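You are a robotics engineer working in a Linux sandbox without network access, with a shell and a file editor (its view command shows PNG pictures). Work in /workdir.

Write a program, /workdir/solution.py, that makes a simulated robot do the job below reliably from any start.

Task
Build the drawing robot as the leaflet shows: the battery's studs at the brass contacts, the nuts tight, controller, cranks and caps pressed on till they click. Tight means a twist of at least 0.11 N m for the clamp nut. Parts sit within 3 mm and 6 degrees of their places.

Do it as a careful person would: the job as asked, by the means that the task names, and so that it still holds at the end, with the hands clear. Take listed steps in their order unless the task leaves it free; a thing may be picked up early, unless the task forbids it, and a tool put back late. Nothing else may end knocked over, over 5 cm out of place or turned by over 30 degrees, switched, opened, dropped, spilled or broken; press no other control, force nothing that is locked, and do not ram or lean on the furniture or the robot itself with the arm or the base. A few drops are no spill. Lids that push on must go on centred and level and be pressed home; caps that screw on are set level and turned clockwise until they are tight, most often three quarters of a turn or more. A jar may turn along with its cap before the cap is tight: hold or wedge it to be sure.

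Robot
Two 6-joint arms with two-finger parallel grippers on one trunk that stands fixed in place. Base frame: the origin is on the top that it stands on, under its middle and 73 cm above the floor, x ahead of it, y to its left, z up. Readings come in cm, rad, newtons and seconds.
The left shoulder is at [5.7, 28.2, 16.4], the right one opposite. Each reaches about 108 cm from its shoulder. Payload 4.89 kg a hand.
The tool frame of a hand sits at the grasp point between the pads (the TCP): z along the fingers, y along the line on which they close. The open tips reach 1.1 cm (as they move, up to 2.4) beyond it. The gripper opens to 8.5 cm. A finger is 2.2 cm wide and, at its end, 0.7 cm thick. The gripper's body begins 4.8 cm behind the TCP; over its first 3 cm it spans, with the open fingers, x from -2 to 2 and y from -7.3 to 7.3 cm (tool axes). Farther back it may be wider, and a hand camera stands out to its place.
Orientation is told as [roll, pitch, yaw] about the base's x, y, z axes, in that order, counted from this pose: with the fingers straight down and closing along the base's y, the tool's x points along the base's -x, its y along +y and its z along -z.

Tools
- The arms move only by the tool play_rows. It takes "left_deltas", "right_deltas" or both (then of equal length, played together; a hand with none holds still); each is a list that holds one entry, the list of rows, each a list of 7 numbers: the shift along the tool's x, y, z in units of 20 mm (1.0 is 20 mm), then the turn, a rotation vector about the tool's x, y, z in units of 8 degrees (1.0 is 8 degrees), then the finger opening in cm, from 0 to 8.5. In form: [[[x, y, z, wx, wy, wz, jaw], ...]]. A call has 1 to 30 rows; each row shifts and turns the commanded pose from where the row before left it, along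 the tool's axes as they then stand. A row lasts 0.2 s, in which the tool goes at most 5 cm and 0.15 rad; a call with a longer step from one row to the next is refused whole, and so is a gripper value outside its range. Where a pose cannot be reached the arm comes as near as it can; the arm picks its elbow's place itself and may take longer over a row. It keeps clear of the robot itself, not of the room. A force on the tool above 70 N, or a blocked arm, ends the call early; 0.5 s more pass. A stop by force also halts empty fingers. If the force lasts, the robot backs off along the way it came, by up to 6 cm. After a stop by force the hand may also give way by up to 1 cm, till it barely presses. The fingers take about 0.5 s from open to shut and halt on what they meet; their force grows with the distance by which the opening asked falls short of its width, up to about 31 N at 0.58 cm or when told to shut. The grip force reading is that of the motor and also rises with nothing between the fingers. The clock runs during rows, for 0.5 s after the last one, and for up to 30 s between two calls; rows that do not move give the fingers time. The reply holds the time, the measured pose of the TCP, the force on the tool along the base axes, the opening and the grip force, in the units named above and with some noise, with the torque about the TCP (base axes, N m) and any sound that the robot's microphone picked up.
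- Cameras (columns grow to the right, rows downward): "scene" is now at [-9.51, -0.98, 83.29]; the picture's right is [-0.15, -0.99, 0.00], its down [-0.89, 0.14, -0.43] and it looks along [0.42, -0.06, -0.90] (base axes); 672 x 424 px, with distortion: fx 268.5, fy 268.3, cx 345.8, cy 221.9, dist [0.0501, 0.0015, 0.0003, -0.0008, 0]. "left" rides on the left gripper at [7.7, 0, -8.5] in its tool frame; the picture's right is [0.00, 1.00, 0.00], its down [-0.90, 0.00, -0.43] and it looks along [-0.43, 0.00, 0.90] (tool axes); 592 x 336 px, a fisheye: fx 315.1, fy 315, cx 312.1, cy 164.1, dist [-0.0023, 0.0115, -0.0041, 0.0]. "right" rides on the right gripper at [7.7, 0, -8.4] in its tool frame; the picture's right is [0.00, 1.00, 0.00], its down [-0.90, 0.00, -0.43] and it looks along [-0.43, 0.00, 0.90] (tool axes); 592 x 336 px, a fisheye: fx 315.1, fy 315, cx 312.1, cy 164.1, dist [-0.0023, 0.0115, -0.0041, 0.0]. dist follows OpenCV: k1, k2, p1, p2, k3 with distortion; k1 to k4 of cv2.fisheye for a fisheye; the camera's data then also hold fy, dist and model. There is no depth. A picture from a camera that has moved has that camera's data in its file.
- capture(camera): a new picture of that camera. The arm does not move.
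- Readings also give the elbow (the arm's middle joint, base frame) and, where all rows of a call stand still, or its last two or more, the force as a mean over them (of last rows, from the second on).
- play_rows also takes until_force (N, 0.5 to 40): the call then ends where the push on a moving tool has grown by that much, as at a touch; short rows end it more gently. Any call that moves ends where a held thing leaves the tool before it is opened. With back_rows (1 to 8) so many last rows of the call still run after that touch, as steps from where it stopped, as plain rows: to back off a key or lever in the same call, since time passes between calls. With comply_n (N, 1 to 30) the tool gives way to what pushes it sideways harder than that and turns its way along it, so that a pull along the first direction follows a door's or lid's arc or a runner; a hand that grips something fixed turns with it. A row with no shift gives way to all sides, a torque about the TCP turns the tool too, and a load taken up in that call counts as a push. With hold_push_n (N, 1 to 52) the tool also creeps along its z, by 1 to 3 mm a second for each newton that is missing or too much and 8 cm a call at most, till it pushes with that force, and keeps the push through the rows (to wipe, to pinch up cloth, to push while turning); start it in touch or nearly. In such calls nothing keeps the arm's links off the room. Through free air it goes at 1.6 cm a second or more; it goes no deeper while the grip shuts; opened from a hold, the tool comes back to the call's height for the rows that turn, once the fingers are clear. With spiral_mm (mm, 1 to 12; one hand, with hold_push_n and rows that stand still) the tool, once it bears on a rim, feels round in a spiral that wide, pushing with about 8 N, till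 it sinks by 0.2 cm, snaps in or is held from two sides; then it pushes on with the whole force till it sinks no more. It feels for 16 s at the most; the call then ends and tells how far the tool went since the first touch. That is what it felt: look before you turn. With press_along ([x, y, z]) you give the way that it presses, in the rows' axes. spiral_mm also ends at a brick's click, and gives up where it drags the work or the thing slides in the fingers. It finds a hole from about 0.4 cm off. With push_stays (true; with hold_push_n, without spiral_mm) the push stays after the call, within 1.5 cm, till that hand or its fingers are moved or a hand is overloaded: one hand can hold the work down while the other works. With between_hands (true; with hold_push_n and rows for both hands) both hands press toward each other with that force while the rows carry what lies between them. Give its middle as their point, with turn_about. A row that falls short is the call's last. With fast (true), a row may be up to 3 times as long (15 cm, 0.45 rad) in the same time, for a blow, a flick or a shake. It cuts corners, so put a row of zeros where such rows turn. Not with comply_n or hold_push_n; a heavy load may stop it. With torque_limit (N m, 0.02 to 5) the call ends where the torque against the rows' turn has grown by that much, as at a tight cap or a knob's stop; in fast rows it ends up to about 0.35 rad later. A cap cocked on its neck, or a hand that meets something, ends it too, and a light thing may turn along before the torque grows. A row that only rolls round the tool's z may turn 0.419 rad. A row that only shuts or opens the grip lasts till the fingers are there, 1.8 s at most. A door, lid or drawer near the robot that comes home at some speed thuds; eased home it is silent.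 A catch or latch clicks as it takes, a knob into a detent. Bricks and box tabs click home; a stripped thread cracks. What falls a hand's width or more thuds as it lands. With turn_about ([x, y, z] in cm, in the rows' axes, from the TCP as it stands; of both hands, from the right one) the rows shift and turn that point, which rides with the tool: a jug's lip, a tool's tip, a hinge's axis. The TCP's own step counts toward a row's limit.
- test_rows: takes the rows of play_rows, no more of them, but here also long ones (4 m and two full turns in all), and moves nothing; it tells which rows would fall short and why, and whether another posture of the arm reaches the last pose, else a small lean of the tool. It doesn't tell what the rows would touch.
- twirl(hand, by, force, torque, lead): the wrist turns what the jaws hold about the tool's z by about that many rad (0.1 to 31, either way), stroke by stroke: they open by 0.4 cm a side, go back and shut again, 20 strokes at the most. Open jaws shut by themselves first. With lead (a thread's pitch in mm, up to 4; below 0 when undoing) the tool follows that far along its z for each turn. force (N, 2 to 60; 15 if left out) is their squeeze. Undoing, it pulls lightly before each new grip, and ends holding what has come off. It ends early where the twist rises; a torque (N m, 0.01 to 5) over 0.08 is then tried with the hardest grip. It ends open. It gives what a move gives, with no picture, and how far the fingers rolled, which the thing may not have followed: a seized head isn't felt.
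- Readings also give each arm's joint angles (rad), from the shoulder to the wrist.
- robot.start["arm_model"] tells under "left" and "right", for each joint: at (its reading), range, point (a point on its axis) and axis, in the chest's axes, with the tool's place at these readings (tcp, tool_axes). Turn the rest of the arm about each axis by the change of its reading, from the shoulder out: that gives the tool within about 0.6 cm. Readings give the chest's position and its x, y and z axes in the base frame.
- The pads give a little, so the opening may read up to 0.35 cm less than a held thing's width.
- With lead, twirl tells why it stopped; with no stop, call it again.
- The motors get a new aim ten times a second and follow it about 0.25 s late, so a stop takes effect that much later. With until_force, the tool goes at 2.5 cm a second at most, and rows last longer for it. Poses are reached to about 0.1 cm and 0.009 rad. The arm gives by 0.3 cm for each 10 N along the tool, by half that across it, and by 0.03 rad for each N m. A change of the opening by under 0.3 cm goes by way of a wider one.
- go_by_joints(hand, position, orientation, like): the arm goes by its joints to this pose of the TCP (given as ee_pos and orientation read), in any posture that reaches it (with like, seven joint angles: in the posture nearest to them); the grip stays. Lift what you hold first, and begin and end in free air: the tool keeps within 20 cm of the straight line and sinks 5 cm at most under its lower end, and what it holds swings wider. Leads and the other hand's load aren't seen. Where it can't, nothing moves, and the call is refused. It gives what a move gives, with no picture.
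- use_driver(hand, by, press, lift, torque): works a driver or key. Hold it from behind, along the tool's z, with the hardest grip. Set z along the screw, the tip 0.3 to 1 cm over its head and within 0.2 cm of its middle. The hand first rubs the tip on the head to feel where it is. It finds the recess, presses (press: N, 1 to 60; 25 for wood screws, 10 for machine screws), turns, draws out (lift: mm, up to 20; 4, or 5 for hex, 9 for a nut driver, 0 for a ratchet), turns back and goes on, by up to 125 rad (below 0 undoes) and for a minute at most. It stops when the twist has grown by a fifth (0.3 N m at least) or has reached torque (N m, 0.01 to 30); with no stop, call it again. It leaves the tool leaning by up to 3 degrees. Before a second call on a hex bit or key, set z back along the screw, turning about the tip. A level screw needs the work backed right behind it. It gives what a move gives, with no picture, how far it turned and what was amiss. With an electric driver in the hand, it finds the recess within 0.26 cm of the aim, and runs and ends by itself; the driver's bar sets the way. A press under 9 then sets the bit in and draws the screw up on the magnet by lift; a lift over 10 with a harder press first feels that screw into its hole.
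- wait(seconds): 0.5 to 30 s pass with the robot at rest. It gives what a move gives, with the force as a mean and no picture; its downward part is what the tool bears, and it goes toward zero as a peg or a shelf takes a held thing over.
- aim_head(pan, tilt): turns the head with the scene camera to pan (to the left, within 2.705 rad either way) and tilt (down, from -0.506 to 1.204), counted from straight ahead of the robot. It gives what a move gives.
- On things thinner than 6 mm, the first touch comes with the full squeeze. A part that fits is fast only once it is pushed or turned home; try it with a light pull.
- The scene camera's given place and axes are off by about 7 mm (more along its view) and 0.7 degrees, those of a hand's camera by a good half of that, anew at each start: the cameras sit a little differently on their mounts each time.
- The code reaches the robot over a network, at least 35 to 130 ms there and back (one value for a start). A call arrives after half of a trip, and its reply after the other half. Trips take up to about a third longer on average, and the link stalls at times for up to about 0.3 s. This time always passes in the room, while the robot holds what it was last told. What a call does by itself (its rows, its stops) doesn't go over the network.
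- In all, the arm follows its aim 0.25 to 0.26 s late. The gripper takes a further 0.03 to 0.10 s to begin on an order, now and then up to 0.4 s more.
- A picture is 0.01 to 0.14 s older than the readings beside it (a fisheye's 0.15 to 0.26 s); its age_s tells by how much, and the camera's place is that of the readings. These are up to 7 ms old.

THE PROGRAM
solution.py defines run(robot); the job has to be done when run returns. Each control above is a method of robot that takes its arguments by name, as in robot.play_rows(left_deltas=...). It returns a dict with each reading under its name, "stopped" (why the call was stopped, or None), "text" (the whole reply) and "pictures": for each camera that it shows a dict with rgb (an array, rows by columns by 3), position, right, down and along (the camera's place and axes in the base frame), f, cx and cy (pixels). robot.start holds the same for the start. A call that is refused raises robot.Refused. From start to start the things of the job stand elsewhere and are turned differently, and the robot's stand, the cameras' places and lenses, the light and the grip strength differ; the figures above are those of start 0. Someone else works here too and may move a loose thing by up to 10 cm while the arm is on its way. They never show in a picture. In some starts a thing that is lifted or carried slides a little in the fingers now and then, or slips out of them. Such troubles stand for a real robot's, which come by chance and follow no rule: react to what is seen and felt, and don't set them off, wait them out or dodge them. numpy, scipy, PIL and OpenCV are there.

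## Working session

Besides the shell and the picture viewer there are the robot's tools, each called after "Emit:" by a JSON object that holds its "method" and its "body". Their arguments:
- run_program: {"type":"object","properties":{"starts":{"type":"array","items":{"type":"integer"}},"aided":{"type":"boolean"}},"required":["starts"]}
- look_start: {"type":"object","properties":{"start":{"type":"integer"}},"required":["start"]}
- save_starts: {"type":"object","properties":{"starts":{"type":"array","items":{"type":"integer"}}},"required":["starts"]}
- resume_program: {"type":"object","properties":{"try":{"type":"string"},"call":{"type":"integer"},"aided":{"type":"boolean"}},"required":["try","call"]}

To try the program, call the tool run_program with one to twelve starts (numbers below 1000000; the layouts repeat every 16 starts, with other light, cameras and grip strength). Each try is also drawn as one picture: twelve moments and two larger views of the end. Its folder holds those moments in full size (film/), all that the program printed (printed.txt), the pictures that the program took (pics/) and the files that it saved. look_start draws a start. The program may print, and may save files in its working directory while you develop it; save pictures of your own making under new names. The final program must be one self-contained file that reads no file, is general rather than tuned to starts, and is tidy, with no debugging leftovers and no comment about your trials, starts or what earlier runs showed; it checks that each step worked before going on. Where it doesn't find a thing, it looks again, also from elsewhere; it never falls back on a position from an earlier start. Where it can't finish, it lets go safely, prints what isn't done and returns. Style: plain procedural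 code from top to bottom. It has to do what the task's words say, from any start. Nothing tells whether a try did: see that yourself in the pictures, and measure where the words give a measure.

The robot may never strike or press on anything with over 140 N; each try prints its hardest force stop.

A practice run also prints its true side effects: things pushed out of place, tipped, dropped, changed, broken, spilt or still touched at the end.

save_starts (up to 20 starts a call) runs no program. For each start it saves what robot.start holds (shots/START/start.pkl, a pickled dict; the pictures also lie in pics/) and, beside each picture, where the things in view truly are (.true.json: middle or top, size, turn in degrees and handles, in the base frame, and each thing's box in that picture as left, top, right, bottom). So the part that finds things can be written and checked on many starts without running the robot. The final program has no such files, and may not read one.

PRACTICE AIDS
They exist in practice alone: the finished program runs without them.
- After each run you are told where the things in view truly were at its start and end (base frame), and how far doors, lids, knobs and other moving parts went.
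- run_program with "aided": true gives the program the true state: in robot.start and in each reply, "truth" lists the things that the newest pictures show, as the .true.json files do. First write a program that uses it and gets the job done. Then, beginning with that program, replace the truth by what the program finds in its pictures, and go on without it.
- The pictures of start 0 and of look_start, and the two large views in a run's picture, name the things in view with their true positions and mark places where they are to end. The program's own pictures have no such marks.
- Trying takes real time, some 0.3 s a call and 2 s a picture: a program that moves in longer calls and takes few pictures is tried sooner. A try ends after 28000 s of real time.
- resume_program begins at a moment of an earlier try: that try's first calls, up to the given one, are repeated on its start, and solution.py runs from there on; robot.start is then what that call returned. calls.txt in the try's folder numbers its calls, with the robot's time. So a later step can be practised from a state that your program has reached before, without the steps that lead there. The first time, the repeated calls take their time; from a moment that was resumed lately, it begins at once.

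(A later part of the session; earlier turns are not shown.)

```bash
cd /workdir/src && cat p5_dev.py build.py exp3.py; cat ../dev/drops.py ../dev/bfall.py; cat ../dev/rv.py; ls /workdir /workdir/dev | head -120
```

```text
# ---- DEV
import pickle, base64
np.set_printoptions(precision=3, suppress=True, linewidth=200)
D = SimpleNamespace(calls=0, views=[], truth=None, log=open('log.txt', 'w'))
def note(*a):
    a = [round(float(x), 3) if isinstance(x, (float, np.floating)) else x for x in a]
    print('%d %.0fs' % (D.calls, S.reply['time_s']), *a, file=D.log, flush=True)
def in_kit(M):
    K = inv(S.world['base']) @ M
    return np.r_[K[:3, 3], np.degrees(yaw_of(K))].round(2)
def state():
    return {k: v for k, v in vars(S).items() if k not in ('robot', 'reply', 'heard')}
def logview(view):
    D.views.append(dict(call=D.calls, tool=view.tool, opening=view.opening, state=pickle.dumps(state()), truth=D.truth, time=S.reply['time_s']))
    pickle.dump(D.views, open('views.pkl', 'wb'))
def checkpoint(tag):
    note('== CHECKPOINT', tag)
    pickle.dump(state(), open('cp_%d.pkl' % D.calls, 'wb'))
PLAIN = ('time_s', 'left', 'right', 'chest', 'head')
class Counting:
    def __init__(self, robot): self.r = robot; self.Refused = robot.Refused; self.start = robot.start
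    def __getattr__(self, k):
        f = getattr(self.r, k)
        def call(**kw):
            r = f(**kw); D.calls += 1
            if r.get('truth'): D.truth = r['truth']
            extra = [l for l in r['text'].split('\n') if l and not l.startswith(PLAIN) and 'changed by as much' not in l and not l.startswith('truth')]
            if extra and k not in ('capture', 'test_rows'): note('   TEXT', k, ' | '.join(extra)[:400])
            return r
        return call
def dev_begin():
    S.robot = Counting(S.robot)
    if RESUME is None: return False
    D.calls = RESUME[0]
    vars(S).update(pickle.loads(base64.b64decode(RESUME[1])))
    return True
def status(tag, goal):
    d = inv(goal) @ held_pose()
    note('  ', tag, 'off', d[:3, 3].round(2), 'F', reading('contact_force'), 'T', reading('wrist_torque'), 'jaw', reading('opening'))
TRUTH_NAMES = {'tile': 'drawing tile', 'battery': 'block battery', 'controller': 'plotter controller', 'bar': 'servo bar', 'first nut': 'clamp nut', 'second nut': 'clamp nut',
               'spacer': 'elbow spacer', 'carriage': 'pen carriage', 'pen': 'plotter pen', 'orange cap': 'orange elbow cap', 'blue cap': 'blue elbow cap'}
def truth_gap(name, M):
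    if not D.truth: return ''
    body = corners(SHAPES[name]); c = apply(M, (body.min(0) + body.max(0)) / 2)
    ts = [t for t in D.truth if t['name'] == TRUTH_NAMES.get(name, name)]
    if not ts: return 'T-'
    t = min(ts, key=lambda t: norm(c - t['centre']))
    return 'T%s y%.0f t%s' % (np.round(t['centre'] - c, 1), t['yaw'], t['tilt'])
def dev_end():
    note('END', S.done)
    if D.truth:
        try:
            look_at(S.world['base'][:3, 3], 28)
            for t in D.truth: note('FINAL', t['name'], apply(inv(S.world['base']), t['centre']).round(2), round(t['yaw'] - np.degrees(yaw_of(S.world['base']))), 'tilt', t['tilt'])
        except Exception as e: note('final look failed', e)
import sys,base64,glob,re
# usage: build.py [final] [exp=exp1.py] [stop=name] [resume=runs/xxx:call]
a=dict(x.split('=',1) if '=' in x else (x,1) for x in sys.argv[1:])
s=''.join(open('/workdir/src/'+f).read() for f in ('p1_head.py','p2_vision.py','p3_arm.py','p4_job.py'))
if 'final' in a:
    s=''.join(l for l in s.splitlines(True) if not l.rstrip().endswith('#D'))
else:
    s+=open('/workdir/src/p5_dev.py').read()+'STOP_AFTER=%r\n'%a.get('stop')
    if 'resume' in a:
        d,c=a['resume'].split(':'); s+='RESUME=(%s,%r)\n'%(c,base64.b64encode(open(f'/workdir/runs/{d}/cp_{c}.pkl','rb').read()))
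    else: s+='RESUME=None\n'
    if 'exp' in a: s+=open('/workdir/src/'+a['exp']).read()
open('/workdir/solution.py','w').write(s); compile(s,'s','exec'); print(len(s.splitlines()),'lines')
def main_experiment():
    rng = np.random.default_rng(int(abs(S.reply['pictures']['scene']['position'][0]) * 1000))
    locate_kit(); choose_arm(); spot_parts(calibrate(), PARTS); survey(PARTS)
    checkpoint('go')
    tilted = rng.random() < 0.5
    globals()["placings"] = lambda name, G: iter([np.eye(4)])
    for name in list(PARTS)[8:]:
        try:
            pick(name)
            here = tool(); base = S.world['base']
            target = apply(base, (rng.uniform(-7, 7), rng.uniform(-7, 7), 0))
            t = rng.uniform(0.0, 0.4) if tilted else rng.uniform(0.2, 1.0)
            goal = shifted(here, (target - here[:3, 3]) * [t, t, 0])
            A = raised(here, 8.5)
            if tilted:
                for _ in range(20):
                    G = raised(goal @ pose(ry(rng.choice([-1, 1]) * rng.uniform(0.5, 1.0)) @ rx(rng.uniform(-0.6, 0.6))), 8.5)
                    if reachable(G) is not None and travel(G): break
                else: play(line(here, A))
                S.jaw = 8.5; play([tool()] * 2)
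            else:
                poses = line(here, A, step=2.5) + line(A, raised(goal, 8.5), step=2.5)
                if not can_follow(poses): poses = line(here, A, step=2.5)
                d = poses[-1][:3, 3] - poses[-2][:3, 3]
                rows = rows_to(poses + [shifted(poses[-1], d * k) for k in (1, 2)])[-30:]
                for r in rows[-2:]: r[6] = min(8.5, PARTS[name].width + 3)
                S.reply = S.robot.play_rows(**{f'{S.hand}_deltas': [rows]})
            spot = apply(held_pose(), middle_of(name)) * [1, 1, 0] + 2 * UP
            S.held, S.jaw = None, 8.5
            look_at(spot, 30)
            ts = [t for t in D.truth if t['name'] == TRUTH_NAMES.get(name, name)]
            if ts:
                t = min(ts, key=lambda t: norm(spot - t['centre'])); spot = np.array(t['centre'])
                note('DROP', name, 'tilted' if tilted else 'natural', apply(inv(base), spot).round(1), 'tilt', t['tilt'])
            else: note('DROP', name, 'no truth')
            b0 = np.degrees(yaw_of(tool())) + 45
            for b in (0, 120, 240):
                v = look_at(spot, 19, (60,), b0 + b + np.array([0, 20, -20, 40, -40]))
                if v: note('VIEW', name)
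        except (RuntimeError, S.robot.Refused) as e:
            note('skip', name, e); S.held = None
    note('END')
from rv import *
from bench import TN,tgap,lines
def cases():
    out=[]
    for run in sorted(os.path.basename(d) for d in glob.glob('/workdir/runs/01[78]_*')):
        V=load(run); byc={v['call']:v for v in V}; cur=None
        for l in lines(run):
            if l[2]=='DROP' and 'tilt' in l:
                k=[i for i,x in enumerate(l) if x in('natural','tilted')][0]
                cur=dict(run=run,name=' '.join(l[3:k]),kind=l[k],tilt=int(l[-1]),far=byc[int(l[0])],near=[],call=int(l[0])); out.append(cur)
            if l[2]=='VIEW' and cur and ' '.join(l[3:])==cur['name']: cur['near'].append(byc[int(l[0])])
    for c in out:
        v=c['near'][0] if c['near'] else c['far']; use(v); cam=json.load(open(v['file'][:-4]+'.json')); aim=np.array(cam['position'])+19*np.array(cam['along'])
        ts=[t for t in v['truth'] if t['name']==TN.get(c['name'],c['name'])]
        c['t']=min(ts,key=lambda t:norm(aim-t['centre'])) if ts else None
    return [c for c in out if c['t']]
if __name__=='__main__':
    imgs=[]
    for c in cases():
        if c['tilt']<60 or (len(sys.argv)>1 and c['name'].split()[-1] not in sys.argv[1:]): continue
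        for v in (c['near']+[c['far']]*3)[:2]:
            use(v); w=view_of(v); uv=pixels(w,apply(inv(camera(w)),c['t']['centre']))
            im=cv2.resize(cv2.getRectSubPix(w.rgb,(130,110),tuple(map(float,uv))),None,fx=1.5,fy=1.5,interpolation=cv2.INTER_CUBIC); cv2.putText(im,'%s %d'%(c['name'],c['tilt']),(2,12),0,0.45,(255,255,0)); imgs.append(im)
    save(imgs,8)
from drops import *
import multiprocessing as mp
cv2.setNumThreads(1)
def job(cs):
    out=[]; lying={}
    for c in cs:
        name=c['name']; t=c['t']
        use(c['far']); S.world.update(lying); S.world.pop(name,None); t0=time.time()
        spots=strange_spots(view_of(c['far']),name); d=[norm((s-t['centre'])[:2]) for s in spots]
        k=next((i for i,x in enumerate(d) if x<3),-1); views=[view_of(v) for v in c['near']]
        sc,M=find_fallen(views,name,spots[k] if k>=0 else np.array(t['centre']))
        if M is None: out.append((c['run'],name,c['kind'],c['tilt'],k,len(spots),len(views),0,9,0,0,[],None,c['call'],dict(lying))); continue
        body=corners(SHAPES[name]); e=norm(apply(M,(body.min(0)+body.max(0))/2)-t['centre']); tilt=np.degrees(np.arccos(np.clip(M[2,2],-1,1)))
        out.append((c['run'],name,c['kind'],t['tilt'],k,len(spots),len(views),sc,e,tilt,time.time()-t0,S.dbg[:4],M,c['call'],dict(lying)))
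        if e<1: lying[name]=M
    return out
if __name__=='__main__':
    C=cases(); runs=sorted({c['run'] for c in C})
    with mp.Pool(2) as p: R=sum(p.map(job,[[c for c in C if c['run']==r] for r in runs],1),[])
    pickle.dump(R,open('bfall.pkl','wb')); good=0
    for r in R:
        dt=abs(r[9]-r[3]); sym=r[1].split()[-1] in('tile','bar','link','spacer','battery')
        ok=r[8]<0.6 and (dt<10 or sym and abs(180-r[9]-r[3])<10); good+=ok
        if not ok or r[4]!=0 or r[7]<0.55: print('OK ' if ok else 'BAD',r[0][2:],r[1],r[2][0],'true',r[3],'spot %d/%d'%r[4:6],'views',r[6],'sc %.2f err %.2f tilt %.0f'%r[7:10],'' if ok else r[11])
    print(good,len(R),'time',np.mean([r[10] for r in R]),np.max([r[10] for r in R]))
import sys,pickle,glob,os,time,json
exec(''.join(open('/workdir/src/'+f).read() for f in ('p1_head.py','p2_vision.py','p3_arm.py','p4_job.py')))
np.set_printoptions(precision=3,suppress=True,linewidth=200)
def note(*a): pass
def load(run):
    d='/workdir/runs/'+run; V=pickle.load(open(d+'/views.pkl','rb'))
    fs=[f for f in sorted(glob.glob(d+'/pics/*.png')) if not f.split('/')[-1].startswith('000') and 'scene' not in f]
    assert len(fs)>=len(V),(len(fs),len(V))
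    for v,f in zip(V,fs[-len(V):]): v['file']=f; v['st']=pickle.loads(v['state'])
    return V
def view_of(v):
    p=json.load(open(v['file'][:-4]+'.json')); p['rgb']=cv2.imread(v['file'])[...,::-1].copy()
    w=make_view(p,v['tool'],v['opening']); w.rgb=p['rgb']; return w
def use(v): vars(S).update(pickle.loads(v['state']))
def overlay(view,items,box=None,scale=3):
    img=cv2.resize(view.rgb,None,fx=scale,fy=scale,interpolation=cv2.INTER_CUBIC); al=[]
    for name,M in items:
        X,n,s=outline(view,name,M); uv=pixels(view,apply(inv(camera(view))@M,X)); al.append(uv)
        for u in uv: cv2.circle(img,tuple(np.rint((u+.5)*scale-.5).astype(int)),1,(255,0,255),-1)
    if box:
        uv=np.vstack(al); c=((uv.min(0)+uv.max(0))/2 if len(uv) else np.array([300,170]))*scale
        img=cv2.getRectSubPix(img,box,tuple(map(float,c)))
    return img
def save(imgs,cols,f='/workdir/dev/o.png'):
    while len(imgs)%cols: imgs.append(imgs[0]*0)
    cv2.imwrite(f,np.vstack([np.hstack(imgs[i:i+cols]) for i in range(0,len(imgs),cols)])[...,::-1])
def at(run,call):
    V=load(run); v=min(V,key=lambda v:abs(v['call']-call)); use(v); return view_of(v)
PAL=np.array([(90,60,90),(60,130,90),(220,190,140),(0,0,0),(0,60,255),(255,130,0),(255,0,0),(255,255,0),(160,0,220),(0,255,0),(255,255,255),(0,200,200),(0,100,100),(0,0,0),(0,0,0)],float)
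def classes(w):
    m=w.maps[:METAL].astype(float)/255; t=m.sum(0)
    return (np.einsum('cij,ck->ijk',m,PAL[:METAL])/np.maximum(t,1)[...,None]+np.maximum(1-t,0)[...,None]*np.array([110,70,110])).astype(np.uint8)
/workdir:
dev
pics
runs
shots
solution.py
src
src_v2
start0

/workdir/dev:
ba.pkl
ba.py
ba0.pkl
ba1.pkl
base0.py
base1.py
bench.py
bench_held.pkl
bench_placed.pkl
bench_pre.pkl
bench_survey.pkl
bfall.pkl
bfall.py
cam.py
coll.py
drops.py
e1.py
e2.py
e3.py
e4.py
e5.py
e6.py
kin.py
ld.py
lg
models0.py
o.png
off.py
px.pkl
px.py
rv.py
st2.py
stats.py
stats_015_start0.pkl
stats_015_start3.pkl
t1.py
t10.py
t11.py
t12.py
t13.py
t14.py
t2.py
t20.py
t21.py
t22.py
t23.py
t24.py
t25.py
t3.py
t30.py
t31.py
t32.py
t33.py
t4.py
t40.py
t41.py
t42.py
t43.py
t44.py
t45.py
t46.py
t47.py
t48.py
t49.pkl
t49.py
t5.py
t50.py
t6.py
t7.py
t8.py
t9.py
vis.py
```

```bash
cd /workdir && cat dev/lg; ls runs | tail -32; for d in runs/016_*; do echo $d $(grep -h "Stopped" $d/printed.txt | head -2); done
```

```text
#!/bin/bash
# lg run from to
awk -v a=$2 -v b=$3 '$1>=a && $1<=b && !/TEST|FINAL/' /workdir/runs/$1/log.txt | sed 's/; the commanded pose is now the measured one//; s/play_rows //; s/the right tool went since the first touch/went/; s/the left tool went since the first touch/went/; s/stopped in row//' | tr -s ' ' | cut -c1-${4:-150}
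014_start0
014_start1
014_start3
015_start0
015_start1
015_start2
015_start3
015_start4
015_start7
016_start10
016_start11
016_start12
016_start13
016_start14
016_start15
016_start17
016_start33
016_start5
016_start6
016_start8
016_start9
017_start0
017_start1
017_start12
017_start2
017_start3
017_start5
018_start0
018_start1
018_start2
018_start3
018_start5
runs/016_start10
runs/016_start11 Stopped: the carriage could not be fitted
runs/016_start12 Stopped: the orange link was not found
runs/016_start13
runs/016_start14 Stopped: the tile is not in its place
runs/016_start15
runs/016_start17
runs/016_start33 Stopped: the blue link could not be gripped
runs/016_start5
runs/016_start6 Stopped: the battery cannot be brought to its place
runs/016_start8
runs/016_start9
```

```bash
cd /workdir && d=$(ls -d runs/016_* | head -1); echo $d; grep -v "spot \|calib\|FINAL" $d/log.txt | cut -c1-210 | sed -n '1,12p;60,100p'
```

```text
runs/016_start10
40 49s == CHECKPOINT tile
42 52s grasp tile True lean 0 dir 90
43 52s measured 0.98 [ 17.53 -10.    -0.88   0.07] T[-0.1  0.   0. ] y45 t0
46 58s closed 5.39 30.2 [-0.3, 0.1, 3.3]
47 58s grip 0.82 [ 0.04 -0.07  0.  ] free 0.97 [ 0.06 -0.06 -0.04] [-0.01  0.02 -0.  ] T[-0.  0.  0.] y45 t0
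49 61s == CHECKPOINT tile over
50 61s grip 0.64 [ 0.04  0.02 -0.  ] free 0.85 [-0.09  0.05 -0.24] [-0.01  0.18  0.01] T[0.1 0.  0. ] y45 t0
53 66s    touch off [-0.06 -0.    0.03] F [-0.1, 0.3, 0.7] T [0.03, 0.0, 0.02] jaw 5.39
57 69s placed tile 0.94 [-0.07 -5.63  0.    0.02] goal [-0.   -5.59  0.    0.  ] T[-0.  0.  0.] y45 t0
57 69s == CHECKPOINT battery
58 69s    TEST  row 13 (row 13: the arm would meet the robot's body; short by 0.6 cm an [ 0.268 -0.634  2.791  2.051  1.632  2.621]
60 73s grasp battery True lean 12 dir 0
137 179s !!!! blocked 0.352
138 179s    TEST  row 4 (row 4: the arm would meet the robot's body; short by 1.0 cm and  [-0.033 -0.526  2.789  2.18   1.66  -0.816]
139 179s    TEST  row 17 (row 17: the arm would meet the robot's body; short by 0.9 cm an [-0.033 -0.526  2.789  2.18   1.66   2.325]
141 181s grasp bar True lean 12 dir -180
142 181s measured 0.851 [-27.97 -14.    -0.88   0.39] T[ 0. -0.  0.] y45 t0
145 186s closed 1.79 30.7 [-0.5, 0.4, -0.6]
146 186s grip 0.79 [ 0.03 -0.07  0.01] free 0.80 [ 0.03 -0.08 -0.05] [-0.01 -0.03  0.  ] T[-0.   0.1  0. ] y45 t0
148 189s == CHECKPOINT bar over
149 189s grip 1.00 [ 0.    0.02 -0.  ] free 1.00 [ 0.02  0.01 -0.22] [-0.   -0.01  0.  ] T[-0.   0.1 -0. ] y45 t1
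155 195s    touch off [-0.09 -0.03  1.04] F [-1.0, -0.2, -0.7] T [0.01, -0.02, -0.02] jaw 1.79
156 195s    TEXT play_rows the right tool went since the first touch: [0.11, -0.18, 0.0] | stopped in row 2 (right hand): it sank and bears again, or is held from two sides; the commanded pose is now the measur
156 201s    felt off [-0.11 -0.19  0.06] F [-1.4, 1.7, 0.4] T [0.01, 0.01, -0.05] jaw 1.79
160 204s placed bar 0.91 [-0.1   7.07  3.62  0.08] goal [-0.    7.25  3.62  0.  ] T[-0.   0.1  0.1] y45 t0
160 204s == CHECKPOINT first nut
162 207s grasp first nut True lean 0 dir 165
163 207s measured 0.682 [26.51 10.54 -0.88 -0.  ] T[-0.  0.  0.] y45 t0
166 212s closed 2.23 30.8 [0.0, 0.3, 0.3]
167 212s grip 0.59 [-0.22 -0.04  0.  ] free 0.95 [-0.08  0.   -0.08] [ 0.  0. -0.] T[-0.3 -0.1  0.1] y45 t3
169 216s == CHECKPOINT first nut over
170 216s grip 0.62 [0.01 0.02 0.  ] free 0.87 [-0.25  0.    0.29] [ 0.    0.02 -0.  ] T[-0.2 -0.2  0.2] y60 t3
173 219s    touch off [ 0.16 -0.07  0.43] F [0.6, -0.3, 0.3] T [-0.02, -0.02, 0.02] jaw 2.15
174 219s    TEXT play_rows the right tool went since the first touch: [0.09, 0.08, -0.01] | stopped in row 2 (right hand): it sank and bears again, or is held from two sides; the commanded pose is now the measu
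174 224s    felt off [ 0.21 -0.07  0.42] F [0.6, -0.8, 0.4] T [-0.03, 0.01, -0.01] jaw 2.15
175 224s    TEXT twirl fingers rolled: 18.326 | strokes: 7
175 283s    twirl off [-0.15  0.03  0.21] F [-0.1, 0.1, 0.2] T [-0.02, 0.05, 0.0] jaw 3.42
176 283s    TEXT twirl fingers rolled: 18.85 | strokes: 7
176 349s    twirl off [-0.2   0.02  0.02] F [0.0, -0.3, -0.4] T [-0.01, 0.0, 0.01] jaw 3.42
177 349s    TEXT twirl fingers rolled: 0.716 | strokes: 2 | stopped: the twist at the wrist rose to the torque asked for
177 370s    twirl off [ 0.09  0.05 -0.03] F [-0.2, 0.6, 0.4] T [0.02, 0.01, 0.01] jaw 3.42
177 370s turned 37.892
181 374s placed first nut 0.73 [-6.14  7.31  4.62 45.32] goal [-6.1   7.25  4.62  0.  ] T[ 0. -0.  0.] y30 t0
181 374s == CHECKPOINT second nut
183 376s grasp second nut True lean 0 dir -120
184 376s measured 0.729 [-26.49  10.52  -0.88  -0.  ] T[ 0. -0.  0.] y45 t0
185 379s !!!! blocked 0.257
187 381s grasp second nut True lean 0 dir -105
188 381s measured 0.753 [-26.52  10.54  -0.88  -0.  ] T[ 0. -0.  0.] y45 t0
190 386s closed 2.2 30.7 [-0.2, 0.0, -0.2]
191 386s grip 0.49 [-0.06  0.06  0.  ] free 0.68 [-0.16  0.05  0.09] [0.   0.01 0.  ] T[ 0.1 -0.   0.1] y45 t2
193 391s == CHECKPOINT second nut over
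194 391s grip 0.61 [-0.11 -0.11  0.  ] free 0.75 [-0.25 -0.07  0.18] [0.   0.01 0.  ] T[-0.2 -0.1  0.2] y-30 t2
```

```bash
cd /workdir && grep -h -B1 "blocked" runs/01[56]_*/log.txt | cut -c1-170 | head -40; echo; grep -h "placed bar" runs/01[56]_*/log.txt | cut -c1-60; grep -h "LOST" runs/01[56]_*/log.txt
```

```text
278 647s measured 0.578 [-34.57  10.96  -0.88 -89.9 ] T[-0.   0.1  0. ] y-45 t0
279 651s !!!! blocked -0.171
--
304 666s measured 0.549 [-34.52  11.03  -0.88 -90.05] T[0. 0. 0.] y-45 t0
305 670s !!!! blocked -0.16
--
136 175s measured 0.825 [-28.01 -14.03  -0.88   0.15] T[0. 0. 0.] y45 t0
137 179s !!!! blocked 0.352
--
184 376s measured 0.729 [-26.49  10.52  -0.88  -0.  ] T[ 0. -0.  0.] y45 t0
185 379s !!!! blocked 0.257
--
246 592s measured 0.84 [27.46 -1.93 -0.88 -0.  ] T[0.  0.1 0. ] y45 t0
247 596s !!!! blocked 0.348
--
294 646s measured 0.59 [-34.44  10.92  -0.88 -89.96] T[-0.1  0.   0. ] y-45 t0
295 650s !!!! blocked 0.474
--
420 764s measured 0.877 [-28.06   3.98  -0.88  -0.  ] T[-0.   0.1  0.1] y45 t0
421 768s !!!! blocked 0.277
--
280 624s measured 0.779 [27.53 -1.93 -0.88 -0.  ] T[-0.1  0.   0. ] y45 t0
281 628s !!!! blocked 0.268
--
99 142s measured 0.672 [-16.47   9.01  -0.88   0.1 ] T[-0.  0.  0.] y45 t0
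100 146s !!!! blocked 0.274
--
200 564s measured 0.583 [ -15.99    1.55   -0.88 -154.8 ] T[ 0.   0.2 -0.1] y45 t0
201 568s !!!! blocked 0.281
--
248 621s measured 0.993 [26.54 -8.98 -0.88 -0.  ] T[-0. -0.  0.] y45 t0
249 625s !!!! blocked 0.267
--
43 50s measured 0.985 [ 17.54 -10.    -0.88  -0.06] T[-0. -0.  0.] y45 t0
44 53s !!!! blocked 0.251

161 197s placed bar 0.90 [ 0.08  7.24  3.62 -0.28] goal [-0.
126 185s placed bar 0.95 [-0.08  7.32  3.62  0.02] goal [ 0.
153 217s placed bar 0.86 [-0.15  7.19  3.62 -0.07] goal [-0.
151 200s placed bar 0.93 [-0.    7.06  3.62 -0.18] goal [0. 
150 206s placed bar 0.96 [ 0.16  7.12  3.62 -0.17] goal [0. 
150 202s placed bar 0.97 [0.07 7.26 3.62 0.01] goal [0.   7.
160 204s placed bar 0.91 [-0.1   7.07  3.62  0.08] goal [-0.
185 242s placed bar 0.93 [-0.03  7.09  3.62 -0.1 ] goal [0. 
182 217s placed bar 0.91 [  0.07   7.3    3.62 179.62] goal 
138 200s placed bar 0.93 [ 0.1   7.09  3.62 -0.08] goal [ 0.
136 192s placed bar 0.88 [ 0.1   7.06  3.62 -0.3 ] goal [0. 
136 174s placed bar 0.98 [0.11 7.16 3.62 0.39] goal [0.   7.
149 210s placed bar 0.81 [0.07 7.03 3.62 0.12] goal [0.   7.
155 202s placed bar 0.85 [ 0.06  7.08  3.62 -0.02] goal [0. 
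148 231s placed bar 0.92 [0.09 7.22 3.62 0.03] goal [-0.    
153 189s placed bar 0.97 [0.05 7.18 3.62 0.51] goal [0.   7.
367 768s !!!! LOST orange link 0.0 [ -2.24   6.97  17.73 -90.2 ]
56 62s !!!! LOST tile 0.02 [ 1.62 -6.    6.18 -0.03]
```

```bash
cd /workdir && d=runs/016_start10; awk '/CHECKPOINT spacer$/{f=1} f' $d/log.txt | grep -v "FINAL\|TEST\|grasp\|measured\|closed\|CHECK" | sed 's/; the commanded pose is now the measured one//; s/play_rows //' | tr -s ' ' | cut -c1-170 | head -70
```

```text
247 596s !!!! blocked 0.348
253 602s grip 1.00 [-0.04 -0.02 0. ] free 1.00 [-0.12 -0.01 0.09] [-0. 0.01 -0. ] T[-0. 0. 0.] y45 t0
256 605s grip 0.95 [0. 0.03 0. ] free 0.95 [-0.03 0.03 0.04] [-0. 0.01 -0. ] T[ 0. -0. 0.] y75 t0
263 612s hop [0. 0. 0.] False [-0.01 -0.02 -0.03] [-0.4, -0.3, -0.7] [0.02, 0.0, 0.01]
264 615s down off [ 0.06 -0.05 -0.11] F [0.2, 0.0, 0.1] T [-0.02, 0.0, 0.02] jaw 1.74
268 618s placed spacer 0.97 [ 7.85 2.68 5. 30.31] goal [ 7.94 2.69 5. -44.93] T[ 0.1 -0. 0. ] y75 t0
275 628s grip 0.93 [ 0.06 -0.06 0. ] free 0.89 [ 0.04 -0.04 -0.01] [-0. -0.01 -0. ] T[-0.1 0. 0. ] y45 t0
278 630s grip 0.92 [0.04 0.01 0. ] free 0.97 [-0.04 0.02 0.03] [-0. -0.01 -0. ] T[-0. 0.1 -0. ] y30 t0
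281 635s touch off [0.05 0.06 0.05] F [0.2, 0.4, 0.8] T [-0.01, -0.01, -0.02] jaw 2.46
285 638s placed carriage 0.94 [ 0.01 -5.43 1.2 -15.01] goal [ -0.05 -5.58 1.2 -44.93] T[-0. 0. 0.] y30 t0
285 638s carriage 0.94 [ -0.02 -5.45 1.25 -15.01] T[-0. 0.1 -0. ] y30 t0
288 641s placed carriage 0.92 [ 0.02 -5.42 1.2 -15.01] goal [ -0.05 -5.58 1.2 -44.93] T[-0. 0. 0.] y30 t0
288 641s carriage 0.92 [ 0.02 -5.42 1.2 -15.01] T[-0. 0. 0.] y30 t0
291 643s placed carriage 0.88 [ 0.01 -5.42 1.2 -15.01] goal [ -0.05 -5.58 1.2 -44.93] T[-0. 0. 0.] y30 t0
291 643s carriage 0.89 [ 0.01 -5.42 1.2 -15.01] T[-0. 0. 0.] y30 t0
295 650s !!!! blocked 0.474
304 658s grip 0.58 [-0.01 -0.06 -0. ] free 0.61 [ 0.02 -0.04 -0.11] [-0.02 -0.01 -0. ] T[-0. -0. 0.] y-45 t0
307 661s grip 0.97 [-0.03 0.04 -0.01] free 0.98 [-0.02 0.04 -0.06] [-0.01 0. -0. ] T[-0. 0. -0.] y0 t0
310 665s hop [0. 0. 0.] False [-0.12 0. 0.1 ] [0.0, -0.3, 0.1] [-0.03, 0.01, -0.01]
317 671s hop [0. 0. 0.] False [-0.12 -0.11 -0.08] [0.1, -0.2, 0.3] [0.01, 0.04, -0.04]
318 673s level off [ 0.06 -0.03 0.41] F [-0.1, 0.1, 0.0] T [0.01, 0.04, -0.04] jaw 1.2
319 674s down off [-0.01 0.01 -0.05] F [-1.1, -0.4, 0.3] T [0.01, -0.03, -0.03] jaw 1.2
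323 678s placed blue link 0.95 [ -8.03 2.79 5. -45.64] goal [ -8.08 2.75 5. -45.27] T[-0. -0. 0.] y-1 t0
323 678s carriage 1.00 [ -0.06 -5.44 1.2 -15.01] T[0. 0. 0.] y29 t0
326 682s placed blue link 0.96 [ -8.02 2.79 5. -45.64] goal [ -8.08 2.75 5. -45.27] T[-0. -0. 0.] y-1 t0
326 682s carriage 0.90 [ -0.06 -5.44 1.2 -15.01] T[0. 0. 0.] y29 t0
329 684s placed blue link 0.94 [ -8.01 2.79 5. -45.63] goal [ -8.08 2.75 5. -45.27] T[-0. -0. 0.] y-1 t0
329 684s carriage 0.89 [ -0.05 -5.44 1.2 -15.01] T[0. 0. 0.] y29 t0
336 692s grip 0.76 [ 0.05 -0.08 -0. ] free 0.78 [ 0.05 -0.09 0.01] [ 0.01 -0. 0. ] T[ 0.1 0.1 -0. ] y-45 t0
339 696s grip 0.95 [0.07 0.05 0. ] free 0.95 [0.04 0.05 0.05] [ 0.01 0.01 -0.01] T[ 0. -0.1 -0.2] y-89 t1
341 698s hop [0. 0. 0.] True [-0.04 -0.2 -0.01] [0.5, 0.1, 0.8] [0.03, 0.02, -0.02]
345 702s hop [0. 0. 0.] False [-0.02 0.06 -0.09] [-1.0, 0.3, -0.6] [-0.01, -0.03, 0.01]
346 703s level off [ 0.12 -0.04 0.52] F [0.4, 0.4, -0.4] T [0.02, 0.03, -0.02] jaw 1.19
347 705s down off [0.03 0.08 0.27] F [0.4, -0.5, 0.3] T [0.0, 0.04, 0.04] jaw 1.19
351 708s placed orange link 0.88 [ 7.94 2.61 6. -134.78] goal [ 8.01 2.76 6. -134.52] T[0. 0. 0.] y-90 t0
358 716s grip 0.58 [-0.08 -0.08 0. ] free 0.66 [ 0.04 -0.1 0.21] [ 0.01 0.04 -0. ] T[-0.1 0.1 0. ] y45 t0
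361 719s grip 0.72 [-0.01 0.03 -0. ] free 0.79 [ 0.05 0.05 -0.09] [-0.01 -0. 0. ] T[0.1 0.2 0. ] y-15 t1
366 726s hop [0. 0. 0.] False [ 0.11 -0.08 0.04] [0.2, 0.1, 0.2] [0.04, 0.03, -0.03]
367 730s down off [ 0.05 -0.1 0.03] F [-1.0, -0.5, 1.7] T [0.0, 0.03, -0.03] jaw 1.04
371 734s placed pen 0.71 [ -0.1 -5.49 1.2 -59.7 ] goal [ -0.05 -5.44 1.2 -44.93] T[0. 0.1 0. ] y-15 t0
378 742s grip 0.92 [-0.05 -0.07 -0. ] free 0.92 [ 0. -0.07 -0.06] [-0. 0. -0.] T-
381 745s grip 0.94 [ 0.02 -0.08 -0. ] free 0.94 [-0. -0.08 0.02] [0. 0. 0.] T-
389 753s hop [0. 0. 0.] False [0.08 0.04 0.06] [0.5, -0.8, 0.1] [-0.01, 0.0, -0.05]
390 753s TEXT heard: snap
390 755s pushed off [ 0.1 0.02 -0.14] F [-1.0, -0.9, 1.6] T [-0.04, 0.04, 0.0] jaw 1.58
394 758s placed orange cap 0.85 [ 8.18 2.85 7. -30.14] goal [ 7.94 2.69 7. -44.93] T-
421 768s !!!! blocked 0.277
450 779s grip 0.88 [-0.07 -0.07 0.01] free 0.88 [-0.03 -0.07 -0.04] [-0. 0. 0.] T[-0. 0.2 0.2] y44 t1
453 782s grip 1.00 [ 0.02 -0.04 -0. ] free 1.00 [ 0.05 -0.04 -0.04] [ 0. -0.01 -0. ] T[0. 0.2 0.2] y59 t1
456 786s hop [0. 0. 0.] True [-0.11 0.06 0.5 ] [0.0, 0.2, 0.2] [-0.01, 0.02, -0.02]
460 790s hop [-0. 0. 0.] False [-0.07 -0.08 -0.06] [0.1, -0.4, 0.0] [0.01, 0.01, -0.02]
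461 790s TEXT heard: snap
461 791s pushed off [-0.17 -0. -0.04] F [0.7, 0.4, 1.6] T [0.05, -0.06, 0.03] jaw 1.55
465 794s placed blue cap 0.94 [-8.14 2.69 6. 14.94] goal [ -8.03 2.7 6. -44.93] T[-0. 0.2 0.2] y59 t0
465 794s END ['tile', 'battery', 'controller', 'orange servo', 'blue servo', 'bar', 'first nut', 'second nut', 'orange crank', 'blue crank', 'spacer', 'carriage', 'blue l
```

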